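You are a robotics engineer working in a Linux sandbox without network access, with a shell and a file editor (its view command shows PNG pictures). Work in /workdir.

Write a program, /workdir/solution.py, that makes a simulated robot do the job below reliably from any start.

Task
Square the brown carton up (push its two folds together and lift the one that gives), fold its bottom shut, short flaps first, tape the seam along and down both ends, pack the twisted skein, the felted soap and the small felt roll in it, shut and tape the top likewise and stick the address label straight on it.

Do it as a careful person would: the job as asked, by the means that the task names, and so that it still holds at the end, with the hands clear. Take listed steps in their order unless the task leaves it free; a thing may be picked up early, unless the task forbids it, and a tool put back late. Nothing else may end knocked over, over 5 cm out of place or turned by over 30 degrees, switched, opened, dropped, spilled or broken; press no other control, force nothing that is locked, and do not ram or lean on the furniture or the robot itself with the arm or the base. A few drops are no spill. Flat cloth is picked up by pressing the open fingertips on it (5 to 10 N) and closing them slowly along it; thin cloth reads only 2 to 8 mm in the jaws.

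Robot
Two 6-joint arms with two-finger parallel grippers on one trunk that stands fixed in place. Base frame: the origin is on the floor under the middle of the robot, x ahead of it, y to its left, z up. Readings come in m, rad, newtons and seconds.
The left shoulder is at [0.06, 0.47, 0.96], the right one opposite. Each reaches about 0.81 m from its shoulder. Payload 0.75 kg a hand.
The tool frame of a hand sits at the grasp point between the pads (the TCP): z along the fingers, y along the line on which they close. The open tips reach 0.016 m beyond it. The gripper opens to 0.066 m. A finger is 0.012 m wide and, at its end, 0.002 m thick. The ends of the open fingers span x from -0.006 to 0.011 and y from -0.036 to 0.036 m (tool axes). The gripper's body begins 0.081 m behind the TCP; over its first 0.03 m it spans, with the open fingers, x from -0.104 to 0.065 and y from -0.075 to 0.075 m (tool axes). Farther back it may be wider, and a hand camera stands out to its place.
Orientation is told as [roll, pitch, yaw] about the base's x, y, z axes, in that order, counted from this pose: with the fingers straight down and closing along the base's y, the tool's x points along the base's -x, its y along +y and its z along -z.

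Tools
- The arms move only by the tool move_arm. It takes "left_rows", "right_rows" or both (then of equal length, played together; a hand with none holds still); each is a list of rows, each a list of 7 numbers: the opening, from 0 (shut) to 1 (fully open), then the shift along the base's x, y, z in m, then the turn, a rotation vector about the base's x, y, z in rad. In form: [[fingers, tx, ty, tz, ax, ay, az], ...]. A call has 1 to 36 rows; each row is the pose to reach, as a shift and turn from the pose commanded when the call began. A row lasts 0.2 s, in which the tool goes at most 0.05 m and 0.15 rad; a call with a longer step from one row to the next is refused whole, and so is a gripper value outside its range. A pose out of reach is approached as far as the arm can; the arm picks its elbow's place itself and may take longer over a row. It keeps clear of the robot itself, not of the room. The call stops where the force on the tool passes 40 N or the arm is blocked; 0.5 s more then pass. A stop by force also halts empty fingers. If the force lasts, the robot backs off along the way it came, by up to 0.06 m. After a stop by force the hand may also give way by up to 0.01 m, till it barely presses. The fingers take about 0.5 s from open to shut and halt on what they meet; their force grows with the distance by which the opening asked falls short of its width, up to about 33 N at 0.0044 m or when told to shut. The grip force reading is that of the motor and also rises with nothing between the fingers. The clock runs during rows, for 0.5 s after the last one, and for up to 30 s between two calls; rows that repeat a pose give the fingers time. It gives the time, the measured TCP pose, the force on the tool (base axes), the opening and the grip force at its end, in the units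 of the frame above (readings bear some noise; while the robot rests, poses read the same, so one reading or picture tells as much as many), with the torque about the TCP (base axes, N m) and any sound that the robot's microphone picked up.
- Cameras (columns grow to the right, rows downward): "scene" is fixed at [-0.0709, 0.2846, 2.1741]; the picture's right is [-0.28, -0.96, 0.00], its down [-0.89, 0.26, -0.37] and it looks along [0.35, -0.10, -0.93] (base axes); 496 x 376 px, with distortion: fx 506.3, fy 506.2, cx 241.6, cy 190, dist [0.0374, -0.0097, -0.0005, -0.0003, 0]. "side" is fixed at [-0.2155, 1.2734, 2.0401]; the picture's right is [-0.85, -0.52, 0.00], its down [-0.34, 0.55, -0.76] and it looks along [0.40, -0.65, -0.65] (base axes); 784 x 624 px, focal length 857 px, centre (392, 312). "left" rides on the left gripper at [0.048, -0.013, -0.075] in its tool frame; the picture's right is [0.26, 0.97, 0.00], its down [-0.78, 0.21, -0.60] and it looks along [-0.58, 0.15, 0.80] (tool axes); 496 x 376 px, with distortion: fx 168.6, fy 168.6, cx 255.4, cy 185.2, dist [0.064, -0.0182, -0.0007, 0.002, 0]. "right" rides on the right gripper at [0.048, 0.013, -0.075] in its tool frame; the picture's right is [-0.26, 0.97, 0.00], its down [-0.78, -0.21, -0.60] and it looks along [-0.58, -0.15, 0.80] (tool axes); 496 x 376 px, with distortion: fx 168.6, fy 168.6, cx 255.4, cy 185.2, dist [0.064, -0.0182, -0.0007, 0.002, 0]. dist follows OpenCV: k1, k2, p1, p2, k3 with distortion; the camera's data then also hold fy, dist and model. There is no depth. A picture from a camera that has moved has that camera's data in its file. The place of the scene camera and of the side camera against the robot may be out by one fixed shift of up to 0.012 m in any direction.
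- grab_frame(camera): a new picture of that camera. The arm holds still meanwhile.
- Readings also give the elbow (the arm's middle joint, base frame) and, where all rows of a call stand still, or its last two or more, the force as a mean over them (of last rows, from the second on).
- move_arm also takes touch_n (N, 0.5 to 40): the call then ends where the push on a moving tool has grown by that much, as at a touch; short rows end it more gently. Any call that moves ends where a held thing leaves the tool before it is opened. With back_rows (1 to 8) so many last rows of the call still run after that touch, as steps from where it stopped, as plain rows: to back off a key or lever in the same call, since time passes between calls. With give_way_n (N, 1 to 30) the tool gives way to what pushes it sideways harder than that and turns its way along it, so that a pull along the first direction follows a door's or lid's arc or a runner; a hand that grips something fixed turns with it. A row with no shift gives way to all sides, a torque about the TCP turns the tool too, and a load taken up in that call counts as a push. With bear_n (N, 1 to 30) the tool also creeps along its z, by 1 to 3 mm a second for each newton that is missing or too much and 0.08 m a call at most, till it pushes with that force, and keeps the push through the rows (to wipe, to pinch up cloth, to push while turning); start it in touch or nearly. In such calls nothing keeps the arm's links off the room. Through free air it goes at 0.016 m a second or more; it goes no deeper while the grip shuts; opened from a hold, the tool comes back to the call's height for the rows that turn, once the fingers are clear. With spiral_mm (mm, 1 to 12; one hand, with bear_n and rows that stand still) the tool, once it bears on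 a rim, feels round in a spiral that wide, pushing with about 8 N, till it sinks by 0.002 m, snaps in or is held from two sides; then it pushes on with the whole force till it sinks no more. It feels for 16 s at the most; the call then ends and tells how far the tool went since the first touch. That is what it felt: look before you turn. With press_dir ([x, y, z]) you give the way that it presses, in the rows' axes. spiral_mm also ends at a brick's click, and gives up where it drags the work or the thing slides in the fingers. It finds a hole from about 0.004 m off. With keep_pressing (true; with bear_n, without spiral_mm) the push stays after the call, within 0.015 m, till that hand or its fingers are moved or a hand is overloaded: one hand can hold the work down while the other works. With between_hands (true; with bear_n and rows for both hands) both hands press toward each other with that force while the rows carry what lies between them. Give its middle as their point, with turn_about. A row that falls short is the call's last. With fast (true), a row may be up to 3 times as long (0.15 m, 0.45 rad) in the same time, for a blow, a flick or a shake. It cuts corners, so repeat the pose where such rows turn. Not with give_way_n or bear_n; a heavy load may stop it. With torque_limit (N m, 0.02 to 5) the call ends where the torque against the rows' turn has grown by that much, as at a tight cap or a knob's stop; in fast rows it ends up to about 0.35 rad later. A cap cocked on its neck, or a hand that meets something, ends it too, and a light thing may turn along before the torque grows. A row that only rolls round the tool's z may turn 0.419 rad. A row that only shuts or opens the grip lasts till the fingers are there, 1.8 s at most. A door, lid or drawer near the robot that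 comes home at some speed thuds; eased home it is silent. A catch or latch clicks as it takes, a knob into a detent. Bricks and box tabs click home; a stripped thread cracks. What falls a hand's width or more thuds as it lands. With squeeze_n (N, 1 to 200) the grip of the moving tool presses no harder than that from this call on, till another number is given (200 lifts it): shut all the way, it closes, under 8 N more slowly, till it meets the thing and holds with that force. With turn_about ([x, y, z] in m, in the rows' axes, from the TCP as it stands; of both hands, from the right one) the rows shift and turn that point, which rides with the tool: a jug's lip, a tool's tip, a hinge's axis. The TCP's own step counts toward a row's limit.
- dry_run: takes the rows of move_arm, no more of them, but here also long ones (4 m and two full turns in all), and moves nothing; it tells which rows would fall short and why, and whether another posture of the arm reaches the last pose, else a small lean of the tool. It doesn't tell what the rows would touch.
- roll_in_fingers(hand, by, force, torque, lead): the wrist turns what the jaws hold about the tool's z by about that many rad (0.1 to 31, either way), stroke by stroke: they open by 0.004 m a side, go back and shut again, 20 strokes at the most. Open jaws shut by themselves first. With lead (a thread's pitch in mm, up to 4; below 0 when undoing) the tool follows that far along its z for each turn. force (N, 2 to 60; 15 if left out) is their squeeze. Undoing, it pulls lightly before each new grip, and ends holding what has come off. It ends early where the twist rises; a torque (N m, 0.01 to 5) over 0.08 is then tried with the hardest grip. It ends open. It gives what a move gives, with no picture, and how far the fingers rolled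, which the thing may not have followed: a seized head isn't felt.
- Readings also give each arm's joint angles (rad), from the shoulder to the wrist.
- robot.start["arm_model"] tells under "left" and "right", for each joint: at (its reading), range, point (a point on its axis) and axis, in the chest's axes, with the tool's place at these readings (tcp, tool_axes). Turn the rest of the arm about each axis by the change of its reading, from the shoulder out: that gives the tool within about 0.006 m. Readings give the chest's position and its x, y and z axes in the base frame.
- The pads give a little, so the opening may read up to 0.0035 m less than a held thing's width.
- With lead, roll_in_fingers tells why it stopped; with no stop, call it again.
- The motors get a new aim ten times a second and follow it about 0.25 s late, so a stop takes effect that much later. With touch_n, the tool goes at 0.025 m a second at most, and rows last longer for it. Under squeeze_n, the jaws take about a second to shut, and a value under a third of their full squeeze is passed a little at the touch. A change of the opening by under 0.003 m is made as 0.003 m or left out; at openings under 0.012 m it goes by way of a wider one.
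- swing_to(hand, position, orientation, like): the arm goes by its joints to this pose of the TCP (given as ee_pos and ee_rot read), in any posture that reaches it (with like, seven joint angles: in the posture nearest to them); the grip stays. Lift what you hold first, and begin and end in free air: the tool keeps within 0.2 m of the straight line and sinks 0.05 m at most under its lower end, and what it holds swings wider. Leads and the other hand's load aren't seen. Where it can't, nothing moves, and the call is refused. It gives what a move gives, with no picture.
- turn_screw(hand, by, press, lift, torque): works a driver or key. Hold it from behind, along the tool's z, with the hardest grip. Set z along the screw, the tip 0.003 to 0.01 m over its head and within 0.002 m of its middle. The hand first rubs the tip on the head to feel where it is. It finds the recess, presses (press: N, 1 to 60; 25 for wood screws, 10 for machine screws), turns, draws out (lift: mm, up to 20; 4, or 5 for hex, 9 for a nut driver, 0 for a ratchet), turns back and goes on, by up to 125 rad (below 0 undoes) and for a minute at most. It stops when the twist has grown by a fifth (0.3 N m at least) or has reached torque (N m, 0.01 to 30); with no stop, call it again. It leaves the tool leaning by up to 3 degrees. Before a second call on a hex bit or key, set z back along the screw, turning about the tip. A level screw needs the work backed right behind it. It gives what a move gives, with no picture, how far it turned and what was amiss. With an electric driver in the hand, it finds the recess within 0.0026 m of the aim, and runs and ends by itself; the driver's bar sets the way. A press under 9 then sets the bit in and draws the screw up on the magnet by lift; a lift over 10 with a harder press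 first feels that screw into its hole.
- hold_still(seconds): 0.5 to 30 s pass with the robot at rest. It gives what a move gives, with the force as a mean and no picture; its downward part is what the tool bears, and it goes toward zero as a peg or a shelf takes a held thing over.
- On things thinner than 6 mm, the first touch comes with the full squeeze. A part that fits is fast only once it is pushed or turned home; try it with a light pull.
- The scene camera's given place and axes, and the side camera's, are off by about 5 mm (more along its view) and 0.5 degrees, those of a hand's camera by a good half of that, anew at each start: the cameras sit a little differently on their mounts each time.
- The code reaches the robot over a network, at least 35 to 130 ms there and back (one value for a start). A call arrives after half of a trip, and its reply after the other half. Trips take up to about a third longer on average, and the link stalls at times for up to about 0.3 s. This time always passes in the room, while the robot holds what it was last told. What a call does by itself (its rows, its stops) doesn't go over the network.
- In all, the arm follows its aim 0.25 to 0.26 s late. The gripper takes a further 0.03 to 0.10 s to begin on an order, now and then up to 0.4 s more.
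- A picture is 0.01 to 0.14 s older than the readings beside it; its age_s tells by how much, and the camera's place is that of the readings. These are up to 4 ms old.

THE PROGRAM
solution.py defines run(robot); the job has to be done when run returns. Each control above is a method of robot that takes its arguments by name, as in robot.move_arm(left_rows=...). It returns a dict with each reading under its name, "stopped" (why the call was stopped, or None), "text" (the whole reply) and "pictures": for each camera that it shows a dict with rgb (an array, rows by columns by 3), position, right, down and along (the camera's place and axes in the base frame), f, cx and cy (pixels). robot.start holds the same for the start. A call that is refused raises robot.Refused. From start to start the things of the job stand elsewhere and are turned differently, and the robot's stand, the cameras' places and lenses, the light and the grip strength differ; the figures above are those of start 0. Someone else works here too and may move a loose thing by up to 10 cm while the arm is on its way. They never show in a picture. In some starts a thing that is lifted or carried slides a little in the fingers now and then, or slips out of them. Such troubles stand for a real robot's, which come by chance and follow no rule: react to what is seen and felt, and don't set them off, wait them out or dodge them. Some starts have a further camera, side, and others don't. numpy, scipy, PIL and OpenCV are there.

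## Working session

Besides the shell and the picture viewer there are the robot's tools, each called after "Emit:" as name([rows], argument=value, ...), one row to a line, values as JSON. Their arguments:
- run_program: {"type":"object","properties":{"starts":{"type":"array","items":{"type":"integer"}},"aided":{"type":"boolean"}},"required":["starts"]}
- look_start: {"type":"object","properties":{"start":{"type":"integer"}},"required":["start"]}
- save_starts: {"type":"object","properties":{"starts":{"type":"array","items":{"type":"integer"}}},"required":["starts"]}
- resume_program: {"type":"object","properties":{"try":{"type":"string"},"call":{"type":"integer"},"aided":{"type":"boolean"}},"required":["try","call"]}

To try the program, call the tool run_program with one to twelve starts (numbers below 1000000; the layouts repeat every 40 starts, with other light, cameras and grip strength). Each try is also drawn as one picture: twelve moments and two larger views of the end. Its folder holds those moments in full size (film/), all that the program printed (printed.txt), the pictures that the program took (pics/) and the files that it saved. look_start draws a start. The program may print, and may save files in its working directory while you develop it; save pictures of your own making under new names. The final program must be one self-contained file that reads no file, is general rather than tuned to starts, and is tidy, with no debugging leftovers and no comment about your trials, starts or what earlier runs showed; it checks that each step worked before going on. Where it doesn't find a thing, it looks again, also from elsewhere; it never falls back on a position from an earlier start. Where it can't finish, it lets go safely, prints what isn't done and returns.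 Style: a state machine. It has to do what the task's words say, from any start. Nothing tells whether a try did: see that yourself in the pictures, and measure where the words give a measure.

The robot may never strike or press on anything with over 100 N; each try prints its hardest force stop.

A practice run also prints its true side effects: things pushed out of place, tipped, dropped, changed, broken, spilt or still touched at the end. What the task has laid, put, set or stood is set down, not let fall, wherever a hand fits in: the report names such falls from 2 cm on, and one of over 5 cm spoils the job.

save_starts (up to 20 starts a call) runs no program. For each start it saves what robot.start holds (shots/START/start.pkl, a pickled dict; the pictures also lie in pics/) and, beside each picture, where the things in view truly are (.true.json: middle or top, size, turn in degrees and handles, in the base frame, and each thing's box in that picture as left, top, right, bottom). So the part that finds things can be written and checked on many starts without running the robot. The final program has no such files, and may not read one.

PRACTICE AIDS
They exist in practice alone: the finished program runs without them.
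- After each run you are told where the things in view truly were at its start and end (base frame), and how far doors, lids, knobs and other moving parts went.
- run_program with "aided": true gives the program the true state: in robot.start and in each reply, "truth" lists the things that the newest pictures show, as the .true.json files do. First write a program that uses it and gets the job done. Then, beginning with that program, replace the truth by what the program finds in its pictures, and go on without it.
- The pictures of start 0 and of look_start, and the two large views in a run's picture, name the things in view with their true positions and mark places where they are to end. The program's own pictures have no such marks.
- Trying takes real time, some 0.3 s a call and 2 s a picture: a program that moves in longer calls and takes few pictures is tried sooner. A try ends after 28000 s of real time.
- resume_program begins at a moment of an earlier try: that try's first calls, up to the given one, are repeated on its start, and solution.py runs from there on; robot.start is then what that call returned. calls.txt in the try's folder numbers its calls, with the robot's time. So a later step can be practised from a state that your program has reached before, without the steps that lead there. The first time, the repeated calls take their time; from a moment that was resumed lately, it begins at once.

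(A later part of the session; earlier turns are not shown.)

```bash
cd /workdir && sed -n 1,560p dev/src/c_job.py
```

```text
# ---------------------------------------------------------------- the job

TRIES = 12
# Angles of flaps from upright, inward. A short flap only passes between long flaps that are ajar.
AJAR, HALF_SHUT, SHUT = -6.0, 25.0, 87.0
GUN_WEIGHT = 3.5 * Z
# The way of the gun's roller, in stretches of points: toward the far end, up from the top, pitch of the gun, push
# toward the far end and push down.
TO_THE_WALL = [[(0.145, 0.04, -98), (0.14, -0.036, -82)]]
ON_THE_WALL = [[(0.119, -0.036, -79, -8)], [(0.119, -0.032, -79, -9)], [(0.119, -0.026, -80, -10)], [(0.119, -0.022, -81, -11.2)]]
UP_THE_WALL = [[(0.119, -0.018, -82, -8.5), (0.119, 0.002, -90, -8)]]
ONTO_THE_TOP = [[(0.119, 0.009, -102, -6.5), (0.115, 0.017, -112, -3), (0.095, 0.014, -116, 0, 2.5)],
                [(0.067, 0.012, -116, 0, 8)]]
OVER_THE_EDGE = [[(0.085, 0.028, -116), (0.07, 0.028, -116), (0.07, 0.012, -116, 0, 8.5)]]
ALONG_THE_TOP = [[(0.03, 0.012, -110, 0, 8.5)],
                 [(0.0, 0.012, -110, 0, 8.5), (-0.03, 0.012, -115, 0, 8.5)],
                 [(-0.06, 0.012, -125, 0, 8), (-0.08, 0.012, -135, 0, 7.5)],
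                 [(-0.105, 0.012, -146, 0, 7.5), (-0.134, 0.006, -155, 0, 2.5), (-0.132, 0.0, -162)]]
DOWN_THE_WALL = [[(-0.126, -0.007, -162)], [(-0.119, -0.007, -162, 2)], [(-0.119, -0.009, -162, 4)], [(-0.119, -0.011, -162, 6)],
                 [(-0.119, -0.028, -158, 6)], [(-0.119, -0.052, -152, 6)]]
EFFORTS = 1.0, 1.12, 1.25, 1.4
# The things to pack and where each is laid: from the carton's middle toward its far end and to the left, and the height
# from which it is lowered by feel. They keep to the near end, so that the far flap has room to be creased.
ITEMS = {"skein": (-0.025, -0.034, 0.043), "soap": (-0.025, 0.029, 0.05), "roll": (-0.033, -0.007, 0.057)}
SIZES = {"skein": (0.15, 0.038, 0.037), "roll": (0.13, 0.037, 0.038), "soap": (0.082, 0.054, 0.032)}
# Where the left hand looks from at first (x, y, z, heading, tilt, roll); the right hand mirrors it.
SURVEY = [(0.30, 0.42, 1.02, 0, 15, 0), (0.33, 0.45, 0.98, -50, 30, 0), (0.34, 0.33, 1.0, -60, 45, 50),
          (0.33, 0.22, 0.98, -30, 20, 90), (0.28, 0.18, 1.0, -20, 35, 0), (0.32, 0.17, 0.96, -50, 40, -60),
          (0.30, 0.20, 1.0, 20, 35, -40), (0.33, 0.30, 0.97, 40, 25, 0), (0.27, 0.33, 1.03, -15, 45, 0),
          (0.2, 0.27, 1.04, -10, 20, 0)]


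def apart(a, b):
    """How far two places (x, y, yaw) differ, with a turn counted 0.1 m from its middle."""
    return norm(np.subtract(a[:2], b[:2])) + 0.1 * abs(math.radians(wrap(a[2] - b[2], 180)))


def harder(stretches, effort):
    return [[(*point[:3], *(effort * push for push in point[3:])) for point in stretch] for stretch in stretches]


def footprint(name, place):
    """The blocks that a thing fills."""
    parts = {"gun": [((0.04, 0.0085), (0.104, 0.104, 0.058)), ((-0.09, -0.018), (0.13, 0.024, 0.046)), ((0.12, -0.035), (0.07, 0.06, 0.054))],
             "label": [((0.026, 0), (0.13, 0.12, 0.075))]}.get(name) or [((0, 0), SIZES[name])]
    return [block(level(place) + rot(Z, place[2]) @ vec(*middle, size[2] / 2), place[2], size) for middle, size in parts]


def sprawl(place, fingers=True):
    """Balls that fill the room which the flat carton, and the hands at its folds, take on the table."""
    spots = [(x, y, 0.012) for x in (-0.097, -0.04, 0.18, 0.237) for y in np.linspace(-0.113, 0.113, 7)]
    spots += [(-0.128, -0.02, 0.026), (-0.128, 0.02, 0.026), (ramp(place[1], 0.1, 0.15, -0.175, -0.128), 0, 0.022),
              (0.272, -0.01, 0.024), (0.272, 0.01, 0.024)] * fingers
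    return np.array([(*(level(place, TABLE + 0.019) + rot(Z, place[2]) @ vec(x, y, 0)), radius) for x, y, radius in spots])


def lying(place, opening):
    """The carton that lies on a long wall at a place, with the short walls raised by an angle."""
    return Carton("lying", *(place + 0.072 * cos(opening) * heading(place[2])), opening - 90)


class Job:
    """A state machine: each state does one step, checks it and names the next state."""

    def __init__(self, robot):
        self.hands = Hands(robot)
        self.L, self.R, self.eyes = self.hands.L, self.hands.R, Eyes(self.hands)
        self.go, self.solid = self.hands.go, self.hands.solid
        self.places, self.homes, self.flat, self.opening, self.carton, self.front = {}, {}, None, 0, None, 0.2
        self.visits, self.packed, self.taped, self.labelled = collections.Counter(), set(), set(), False
        self.maybe, self.goal, self.seat, self.label_grip, self.label_bite = [], None, None, None, 0.03

    def step(self, state):
        """Run one state and name the next."""
        self.visits[state] += 1
        if self.visits[state] > TRIES:
            return "give_up"
        try:
            return getattr(self, state)()
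        except (Trouble, self.hands.robot.Refused) as trouble:
            print(f"{state}: {trouble}")
            return "done" if state == "give_up" else "recover"

    def next_step(self):
        """The step that the squared carton, as it was last seen, is ready for."""
        pose, (far, left, near, right) = self.carton.pose, self.carton.flaps
        if pose in ("lying", "on end"):
            return "stand_up" if pose == "lying" else "set_upright"
        if pose in self.taped:
            return "tip_over" if pose == "bottom up" else "press_label" if self.label_on_top() is not None else "take_label"
        if self.to_pack:
            return "pick" if max(left, right) < -25 else "spread"
        if min(left, right) > 72:
            return "check_tape"
        if right > HALF_SHUT:
            return "shove" if self.astray else "fold_near" if abs(left) < 12 else "fold_right"
        if not -14 < left < (3 if pose == "upright" else 14):
            return "spread" if left > 0 else "gather"
        creased = far > SHUT - 4 * min(self.visits["crease_far"], 4) and self.visits["crease_far"] > self.visits["fold_right"]
        return "fold_near" if creased and near > 30 else "fold_short"

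    @property
    def to_pack(self):
        return [name for name in ITEMS if name not in self.packed and self.carton.pose == "upright"]

    # ------------------------------------------------------------ mishaps

    def put_back(self, arm):
        """Set the thing in this hand down at its home."""
        name = arm.holds
        place, way = self.homes[name]
        if name == "gun":
            way = [(p - axes @ (self.seat[0] + self.seat[1] @ HANDLE), axes) for p, axes in way]
        self.hands.enter(arm, [(0.0,)], lambda: way)
        self.go({arm: [way[1], (way[2][0] + 0.002 * Z, None, None, 0.3 * GUN_WEIGHT * (name == "gun"))]}, step=0.009)
        self.hands.jaws([arm], 1, NONE)
        self.note(name, place)
        self.go({arm: way[0]})

    def free_hands(self):
        """Set down what the hands hold, but for the label, and back them off. What has slipped out is sought below."""
        for arm in (self.R, self.L):
            if arm.holds in self.homes and arm.width < 0.012:
                self.places[arm.holds], arm.holds = level(arm.p, self.places[arm.holds][2]), None
            if arm.holds == "carton":
                self.hands.lower(arm, 0.06 * (arm.width > 0.001))
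            if arm.holds == "carton" or not arm.holds and arm.width > 0.001:
                self.let_go(arm)
            if arm.holds == "gun":
                self.go({arm: (arm.aim[0] + 0.025 * unit(level(arm.p + arm.R @ self.roller - self.carton.top, 0)), None, None, GUN_WEIGHT)}, step=0.008)
                bent = [arm.eased(max(arm.aim_q[2], elbow)) for elbow in (0.7, 0.78, 0.86, 0.95)]
                below = self.solid["stand"] + self.solid["table"]
                self.go({arm: [arm.aim] + [(p, axes) for p, axes in bent if not overlap(arm.balls(p - 0.02 * Z, axes), below)]}, swing=0.05)
            back = 0.08 * level(arm.shoulder - arm.p, 0) + np.clip(1.1 - arm.p[2], 0.0, 0.12) * Z
            self.go({arm: (arm.aim[0] + back, None, None, NONE)}, step=0.015)
            self.hands.settle(arm, within=0.006)
            if arm.holds in self.homes:
                self.put_back(arm)

    def recover(self):
        self.free_hands()
        if self.carton and self.gun_astray and self.visits["drag_gun"] < 4:
            return "drag_gun"
        return "survey" if not self.carton else "inspect_lying" if self.carton.pose == "lying" and not self.maybe else "inspect"

    def give_up(self):
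        steps = {"square the carton up": self.opening > 72, "shut and tape its bottom": "bottom up" in self.taped,
                 **{f"pack the {name}": name in self.packed for name in ITEMS},
                 "shut and tape its top": "upright" in self.taped, "stick the label on straight": self.labelled}
        print("Not done:", ", ".join(step for step, done in steps.items() if not done))
        self.free_hands()
        return "done"

    # ------------------------------------------------------------ looking

    def lookout(self, arm, target, bearing=105, rise=42, away=0.27):
        """A pose from which the hand's camera has a target clear of the fingers."""
        toward = bearing * arm.side
        return target + away * (cos(rise) * heading(toward) + sin(rise) * Z), lean(toward + 180, 78 - rise), 1, NONE

    def note(self, name, place):
        self.places[name], self.solid[name] = place, footprint(name, place)

    def locate(self, name, arm):
        """Find a thing anew: from where the hand is, else from other sides. Tells whether it lay as it was thought to."""
        old, views = self.places[name], [self.eyes.look(arm), self.eyes.look()]
        for bearing in (None, 130, 175, 90):
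            if bearing:
                self.hands.travel({arm: self.lookout(arm, level(old), -bearing, 55, 0.3)})
                views = views[-2:] + [self.eyes.look(arm), self.eyes.look()]
            place, score = spot(name, views, old, 0.25 if bearing else 0.13)
            if score > 0.45:
                self.note(name, level(place, old[2] + wrap(place[2] - old[2], period(name))))
                return not bearing and apart(old, place) < 0.015
        raise Trouble(f"the {name} is not to be seen")

    def lies_before(self, arm, name):
        """Whether a hand that is close to a thing sees it in its place."""
        view, place = self.eyes.look(arm), self.places[name]
        if name == "label":
            off, share = label_offset(view, place)
            return share > 0.45 and norm(off) < 0.02
        return apart(spot(name, [view], place, 0.13)[0], place) < 0.025

    def reach_for(self, arm, name, options, way_for):
        """Go to the second point of the best way to a thing, and see at both points that it still lies there. Gives that way."""
        for attempt in range(5):
            chosen = self.hands.enter(arm, options, way_for, [name])
            if self.locate(name, arm):
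                way = way_for(*chosen)
                self.go({arm: way[1]}, free=True)
                if attempt > 1 or self.lies_before(arm, name):
                    return way
                self.go({arm: way[0]})
        raise Trouble(f"the {name} does not stay where it is seen")

    def taken(self, arm, name, home, way):
        """Note that a hand has taken a thing, where it is to be put back, and the way down to there."""
        arm.holds, self.solid[name], self.homes[name] = name, [], (home, [pose[:2] for pose in way])

    def watch(self, *arms, flaps=()):
        """Find the carton anew, and the angles of these flaps; these arms are free to go and look."""
        for bearing, span, least in ((105, 0.13, 0.72), (135, 0.13, 0.68), (80, 0.24, 0.64)):
            if arms:
                self.hands.travel({arm: self.lookout(arm, self.carton.middle + 0.03 * Z, bearing, 51, 0.29) for arm in arms})
            numbers, share, carton = find_carton([self.carton] + self.maybe, self.eyes.look_all(), flaps, span)
            if share > least:
                carton.numbers = numbers
                self.carton, self.solid["carton"], self.maybe = carton, carton.blocks(), []
                return
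        raise Trouble("the carton does not show as it should")

    def confirm(self):
        """Make sure that nobody has moved the carton while a hand was on its way."""
        numbers, share, carton = find_carton([self.carton], self.eyes.look_all(), (), 0.13)
        if share > 0.68 and apart(numbers, carton.numbers) > 0.015:
            carton.numbers = numbers
            raise Trouble("the carton has been moved")

    def inspect(self):
        """Look at the squared carton with the free hands, and name the step that it is ready for."""
        loose = self.carton.pose in {"bottom up", "upright"} - self.taped
        self.watch(*(arm for arm in (self.L, self.R) if not arm.holds), flaps=FLAPS * loose)
        return self.next_step()

    def watch_lying(self, wide=0.132, unmoved=0.72):
        """Find the lying carton anew, flat or opened by some angle; tells whether it shows. unmoved: how well it must in its old place."""
        views = self.eyes.look_all()

        def find(place, angle, span):
            if angle < 5:
                return *find_flat(views, place, span, min(40, 8 + 230 * span)), 0
            numbers, share = lying(place, angle).fit(views, span)
            return numbers[:3] + 0.072 * sin(numbers[3]) * heading(numbers[2]), share, 90 + numbers[3]

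        others = sorted((a for a in (0, 12, 26, 42, 58, 74, 88) if abs(a - self.opening) > 5), key=lambda a: abs(a - self.opening))
        for angle, span in [(self.opening, 0.024), (self.opening, wide)] + [(a, wide) for a in others]:
            place, share, angle = find(self.flat, angle, span)
            if share > 0.6:
                place, share, angle = find(place, angle, 0.006)
            if share > (unmoved if apart(place, self.flat) < 0.006 else 0.72):
                self.flat, self.opening, self.carton = place, angle, lying(place, angle)
                self.solid["carton"] = self.carton.blocks() if angle else []
                return True
        return False

    def lies_still(self):
        place, opening = self.flat, self.opening
        return self.watch_lying(unmoved=0.63) and apart(place, self.flat) < 0.008 and abs(opening - self.opening) < 6

    def inspect_lying(self):
        """Look at the lying carton with both hands, and name the step that it is ready for."""
        middle = level(self.flat, TABLE + 0.07 * sin(self.opening)) + 0.07 * cos(self.opening) * heading(self.flat[2])
        for bearing, away, wide in ((125, 0.27, 0.132), (100, 0.33, 0.25)):
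            self.hands.travel({arm: self.lookout(arm, middle, bearing, away=away) for arm in (self.L, self.R)})
            if self.watch_lying(wide):
                return "make_room" if self.opening < 25 else "flatten" if self.opening < 72 else "stand_up"
        raise Trouble("the lying carton is not to be seen")

    def survey(self):
        """Look round with both hands, calibrate on what is seen and find the things."""
        self.solid["back"], views = [between((0.5, -1, 0), (1, 1, 1.04))], []
< truncated lines 265-304 >
...lace, azimuth(place - self.R.shoulder) - ramp(self.R.range_to(place), 0.62, 0.65, 84, 87.5))

    @property
    def astray(self):
        return apart(self.carton.numbers, self.taping_berth()) > 0.035 + 0.01 * self.visits["shove"]

    @property
    def packing_y(self):
        """The farther off the table is, the nearer to the left arm the carton is packed."""
        return ramp(self.front, 0.28, 0.38, 0.04, 0.09)

    def crowding(self, place, fingers=True):
        """How much the flat carton would run into other things at this place."""
        balls = sprawl(place, fingers)
        return overlap(balls, self.solid["gun"]) + 0.5 * overlap(balls, [b for name in ITEMS for b in self.solid[name]])

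    def hindrance(self, name, place):
        """How much a thing to pack would be in the way at this place: of squaring, or of the hand beside the open carton."""
        return overlap(sprawl(self.goal), footprint(name, place)) + max(0.0, self.packing_y + 0.21 - place[1])

    def make_room(self):
        """Choose where both hands get at the flat carton's folds, and name what has to be done first.

        A tape gun that keeps the carton too far from the right arm is moved aside by less than it may be out of place.
        """
        def cost(place):
            left, right = (level(place) + along * heading(place[2]) for along in (-0.12, 0.26))
            return (10 * self.crowding(place) + 3 * max(0.0, abs(place[0] - x - 0.01) - 0.02) + max(0.0, abs(place[1] - 0.12) - 0.04)
                    + 4 * max(0.0, self.R.range_to(right) - 0.58) + 0.004 * max(0.0, abs(place[2] + 86) - 8)
                    + 0.05 * max(0.0, place[2] + 25 - azimuth(left - self.L.shoulder))
                    + 0.3 * apart(place, self.flat) + 5 * self.crowding((place + self.flat) / 2, False))

        if not self.visits["drag_gun"] and self.R.range_to(self.taping_berth()) > 0.645:
            self.homes["gun"] = self.places["gun"] - 0.03 * Y, []
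            return "drag_gun"
        x = max(0.37, self.front + 0.07)
        best = min((vec(x + dx, self.flat[1] + dy, yaw) for dx in (-0.015, 0, 0.02, 0.04)
                    for dy in np.arange(-0.1, 0.061, 0.01) for yaw in range(-102, -69, 6)), key=cost)
        stays = cost(self.flat) < cost(best) + 0.07 * (1 + self.visits["slide"])
        self.goal = self.flat if stays else best
        if self.visits["clear"] < 5 and any(self.hindrance(name, self.places[name]) > 0.004 for name in ITEMS):
            return "clear"
        return "square" if stays else "slide"

    def clear(self):
        """Lay the thing that is most in the way aside."""
        L, name = self.L, max(ITEMS, key=lambda name: self.hindrance(name, self.places[name]))
        others = [b for other in ITEMS if other != name for b in self.solid[other]]

        def dislike(place):
            spots = [(k * SIZES[name][0], 0) for k in (-0.4, 0.4)] + [(0, -0.022), (0, 0.022)]
            room = np.array([(*(level(place, TABLE + 0.019) + rot(Z, place[2]) @ vec(x, y, 0)), 0.04) for x, y in spots])
            return 60 * (overlap(room, others) + self.hindrance(name, place - 0.025 * Y)) + apart(place, self.places[name])

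        def down(*place):
            return [(level(place, L.aim[0][2] + z), rot(Z, place[2] - azimuth(-L.aim[1][:, 0])) @ L.aim[1]) for z in (0.06, 0.025, 0)]

        if self.grasp(name):
            leftmost = max(0.39, *(self.places[other][1] for other in ITEMS))
            places = [vec(x, y, yaw) for x in np.arange(max(0.31, self.front + 0.08), self.front + 0.26, 0.02)
                      for y in np.arange(leftmost, 0.25, -0.015) for yaw in (-25, 0, 25)]
            place = self.hands.choose(L, [(dislike(place), *place) for place in places], down)[0]
            self.taken(L, name, vec(*place), down(*place))
            self.go({L: (L.aim[0] + 0.06 * Z,)}, step=0.015)
            self.put_back(L)
        return "make_room"

    def slide(self):
        """Drag the flat carton to its goal under the fingertips; to turn it takes both hands."""
        start, goal = self.flat, self.goal

        def drag(along, toward, tilt):
            R, places = lean(toward, tilt), [start + (goal - start) * k for k in (0, 0.5, 1)]
            way = [tip_at(level(p, TABLE + 0.007) + along * heading(p[2]), rot(Z, p[2] - start[2]) @ R, 1,
                          4 * units(level(p - start, 0)) - 6 * Z) for p in places]
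            return [(way[0][0] + (0.06 + SHORT * sin(self.opening)) * Z, R, 1, NONE)] + way + [(way[-1][0] + 0.1 * Z, way[-1][1], 1, NONE)]

        def options(arm, *alongs):
            return {arm: [(5 * abs(along - 0.07) + 0.02 * tilt, along, azimuth(level(start) + along * heading(start[2]) - arm.shoulder), tilt)
                          for along in alongs or (-0.03, 0.02, 0.07, 0.12, 0.17) for tilt in (0, 6, 12)]}

        def cost(team):
            return sum(self.hands.choose(arm, team[arm], drag)[2] for arm in team) + 0.2 * abs(goal[2] - start[2]) * (len(team) == 1)

        team = min(options(self.L), options(self.R), {**options(self.L, -0.06), **options(self.R, 0.2)}, key=cost)
        ways = {arm: drag(*self.hands.enter(arm, team[arm], drag)) for arm in team}
        if self.lies_still():
            self.go({arm: way[1:-1] for arm, way in ways.items()}, step=0.01)
            self.go({arm: (arm.p + 0.08 * Z, None, None, NONE) for arm in team})
            self.flat = goal
        return "inspect_lying"

    def square(self):
        """Push the two folds together, lift the right one, and bend the walls well over so that they spring back square."""
        L, R, yaw, ajar = self.L, self.R, self.flat[2], max(0.0, self.opening - 3)
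        e, shift, effort = heading(yaw), np.clip(self.flat[1] - 0.05, 0.05, 0.12), ramp(self.visits["square"], 1, 4, 1, 1.4)
        left, right = level(self.flat) - 0.128 * e, level(self.flat) + 0.268 * e

        def arc(angle):
            return SHORT * ((cos(angle) - 1) * e + sin(angle) * Z)

        def both(up, inward=0.0, force=0.0):
            return {L: tip_at(left + inward * e + up * Z, lean(yaw, 4), 0.6, force * e),
                    R: tip_at(right - inward * e + up * Z, lean(yaw + 180, 14), 0, -force * e)}

        def lifted(angles, effort=1.0):
            ways = {L: [], R: []}
            for angle in angles:
                force = min(effort * np.interp(angle, [0, 10, 30, 60, 90], [19, 17, 10, 7, 6]), L.hardest(e), R.hardest(e))
                slide = ramp(angle, 30, 90, 0, 1)
                ways[L].append(tip_at(left + slide * (shift * e + 0.012 * Z), lean(yaw, ramp(angle, 14, 85, 4, 52)), None, force * e))
                ways[R].append(tip_at(right + slide * (shift * e - 0.025 * Z) + arc(angle), lean(yaw + 180, ramp(angle, 40, 90, 14, 0)), None, -force * e))
            return ways

        def over(angle, force):
            return tip_at(top + 0.125 * (cos(angle) * e + (sin(angle) - 1) * Z),
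                          lean(yaw + 160, ramp(angle, 100, 140, 0, 25), -20), None, force * (-4 * e - 10 * Z))

        self.hands.travel({arm: (p, axes, 1) for arm, (p, axes, *_) in both(0.09).items()})
        if not self.lies_still():
            return "inspect_lying"
        self.go(both(0.015), step=0.02, free=True)
        self.hands.settle(L, R, within=0.003)
        self.go(both(-0.006), step=0.005)
        left[2], right[2] = L.tip[2] + 0.0028, R.tip[2] + 0.005
        right += arc(ajar)
        self.go(both(0.0), step=0.005)
        self.hands.creep(both(0.0, 0.018), 4)
        self.go(both(0.0, 0.02, 2), step=0.005)
        left, right = L.tip, R.tip - arc(ajar)
        self.go(lifted([ajar], effort), step=0.005)
        span = norm(L.tip - R.tip)
        self.go(lifted([angle for angle in (2, 4, 6, 8, 10, 14, 18, 22, 26, 30) if angle > ajar], effort), step=0.006)
        if not ramp(ajar, 0, 22, 0.004, -0.002) < span - norm(L.tip - R.tip) < 0.03:
            self.go(lifted([20, 10, 4], 0.4), step=0.01)
            self.go({arm: [(arm.p + k * 0.02 * e + 0.005 * Z, None, None, NONE), (arm.p + k * 0.04 * e + 0.09 * Z,)]
                     for arm, k in ((L, -1), (R, 1))})
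            return "inspect_lying"
        self.go(lifted(range(40, 91, 10)), step=0.01)
        self.flat, self.opening, top = self.flat + shift * e, 84, R.tip - 0.004 * Z
        self.go({R: tip_at(top, R.aim[1], None, -5 * e - 10 * Z)}, step=0.005)
        self.go({L: [tip_at(L.tip + 0.05 * Z - 0.03 * e, L.aim[1], None, NONE), tip_at(left + 0.19 * Z - 0.1 * e, lean(yaw, 13))]})
        self.go({R: [over(angle, ramp(angle, 90, 120, 1, 0.3)) for angle in range(95, 151, 5)]}, step=0.01)
        self.go({R: [over(angle, 0) for angle in range(150, 99, -10)] + [(top + 0.06 * Z,), (top + 0.1 * Z + 0.02 * e,)]}, step=0.02)
        self.solid["carton"] = lying(self.flat, self.opening).blocks()
        return "inspect_lying"

    def flatten(self):
        """Press a carton that is only ajar flat again, to begin anew."""
        e, axes = heading(self.flat[2]), lean(self.flat[2] + 180, 10)
        way = [tip_at(level(self.flat, TABLE + 0.004) + (0.05 + SHORT * cos(angle)) * e + SHORT * sin(angle) * Z, axes, 1, -5 * Z)
               for angle in np.linspace(self.opening, 0, 8)]
        self.hands.travel({self.R: (way[0][0] + 0.04 * Z, axes, 1)})
        self.go({self.R: way + [(way[-1][0] + 0.1 * Z, axes, 1, NONE)]}, step=0.015)
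        self.opening = 8
        return "inspect_lying"

    # ------------------------------------------------------------ holding the carton by a flap

    def pinch(self, arm, flap, options, onward=lambda p, R, *more: []):
        """Take hold of a flap. Options: dislike, along, tilt, roll and what more the way onward needs. Gives that way."""
        def way(along, tilt, roll, *more):
            p, R = self.carton.pinched(flap, self.carton.flaps[flap], along, tilt, roll)
            off = self.carton.pinched(flap, self.carton.flaps[flap], along, tilt, roll, 0.11)[0]
            poses = [(off - 0.02 * R[:, 2], R, 1, NONE), (p, R)] + onward(p, R, *more)
            return poses + [self.withdrawn(*poses[-1])]

        chosen = self.hands.enter(arm, options, way)
        poses = way(*chosen)
        self.confirm()
        self.go({arm: poses[1]}, step=0.015)
        self.hands.jaws([arm], 0)
        if not 0.001 < arm.width < 0.009:
            raise Trouble("no flap is between the fingers")
        arm.holds = "carton"
        return poses[2:-1], *chosen[3:]

    @staticmethod
    def withdrawn(p, R):
        return p - 0.035 * R[:, 2] + 0.025 * Z, R

    def let_go(self, *arms):
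        self.hands.jaws(arms, 1, NONE)
        self.go({arm: self.withdrawn(*arm.aim) for arm in arms})

    def swing(self, p, R, after, heights, sense=1):
        """The way of a hand that holds the carton while this turns into another pose; heights are those of its middle."""
        start, axis = self.carton, sense * rotvec(after.attitude @ self.carton.attitude.T)
        way = []
        for k, height in zip(np.linspace(0, 1, len(heights)), heights):
            Q = rot(Z, start.yaw + k * (after.yaw - start.yaw)) @ turn(k * axis) @ rot(Z, -start.yaw)
            way.append((level(start.middle + k * (after.middle - start.middle), TABLE + height) + Q @ (p - start.middle), Q @ R))
        return way

    def expect(self, after):
        """The carton is about to be moved; till it is seen again, it may also be as it was."""
        self.carton, self.solid["carton"], self.maybe = after, after.blocks(), [self.carton]

    def set_down(self, arm, way, after):
        self.expect(after)
        self.go({arm: way[:-1]}, step=0.025)
        self.go({arm: (*way[-1], None, -2 * Z)}, step=0.01)

    def carry(self, arm, place):
        """Slide the carton, which this hand holds, to a place."""
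        after, lift = self.carton.at(place), self.carton.lift
        self.set_down(arm, self.swing(*arm.aim, after, (lift + 0.004, lift + 0.01, lift + 0.01, lift + 0.01, lift + 0.008, lift)), after)

    def stand_up(self):
        """Take a short bottom flap and stand the carton on its other end; its weight shears it meanwhile."""
        goals = {yaw: Carton("bottom up", *self.berth(yaw, 0.03), -20) for yaw in (-85, -70, -55)}

        def onward(p, R, yaw):
            return self.swing(p, R, goals[yaw], (0.074, 0.13, 0.17, 0.18, 0.185, 0.175, 0.16, 0.1215))

        options = [(0.01 * abs(tilt - 45) + 0.01 * abs(yaw + 85) + 5 * abs(along + 0.015), along, tilt, roll, yaw)
                   for along in (-0.015, -0.04) for tilt in (30, 45, 55) for roll in (0, 180) for yaw in goals]
        way, yaw = self.pinch(self.L, NEAR, options, onward)
        self.set_down(self.L, way, goals[yaw])
        self.let_go(self.L)
        return self.inspect()

    # ------------------------------------------------------------ shutting an end

    def hold(self, arm, along, place):
        """Take the right long flap toward one end, raise it upright, slide the carton to a place, and press it down."""
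        carton, after = self.carton, Carton(self.carton.pose, *place)

        def onward(p, axes, *grasp):
            raised = [carton.pinched(RIGHT, angle, *grasp) for angle in np.linspace(carton.flaps[RIGHT], AJAR, 4)]
            return raised + self.swing(*raised[-1], after, [after.lift] * 3)

        grasps = [(along, -np.sign(along) * tilt, roll) for tilt in (0, 10, 20, 30, 42) for roll in (0, 180)]
        way, *_ = self.pinch(arm, RIGHT, [(0.02 * abs(abs(grasp[1]) - 20), *grasp, *grasp) for grasp in grasps], onward)
        self.go({arm: [(*pose, None, -2 * Z) for pose in way[:4]]}, step=0.012)
        carton.flaps[RIGHT] = AJAR
        if apart(after.numbers, carton.numbers) > 0.025:
            self.carry(arm, place)
        self.go({arm: (None, None, None, -4 * Z)})
        self.watch(self.hands.other(arm))

    def push_short(self, flap, angles, aside, tilt, grip, force):
        """The way of two fingertips on a short flap, so far to the left of its middle."""
        inward, left = self.carton.crease(flap)[2], heading(self.carton.yaw + 90)
        axes = lean(azimuth(inward), tilt)
        arc = [tip_at(self.carton.on_flap(flap, angle, 0.05, 0.003) + aside * left, axes, grip, force * (cos(angle) * inward - sin(angle) * Z))
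               for angle in angles]
        return [(arc[0][0] - 0.06 * inward + 0.02 * Z, axes, grip, NONE), (arc[0][0] - 0.025 * inward, axes)] + arc

    def true_up(self):
        """Take a short flap in each hand, and bring the walls square while the carton slides to lie between the arms."""
        yaw = ramp(self.R.range_to(self.berth(-80, 0.02)), 0.61, 0.65, -80, -98)
        after, grasps = Carton(self.carton.pose, *self.berth(yaw, 0.02)), {}

        def onward(flap, *grasp):
            stages = [Carton(after.pose, *numbers) for numbers in np.linspace(self.carton.numbers[:4], after.numbers[:4], 5)]
            return [stage.pinched(flap, 0, *grasp) for stage in stages] + [after.pinched(flap, 8, *grasp)]
```

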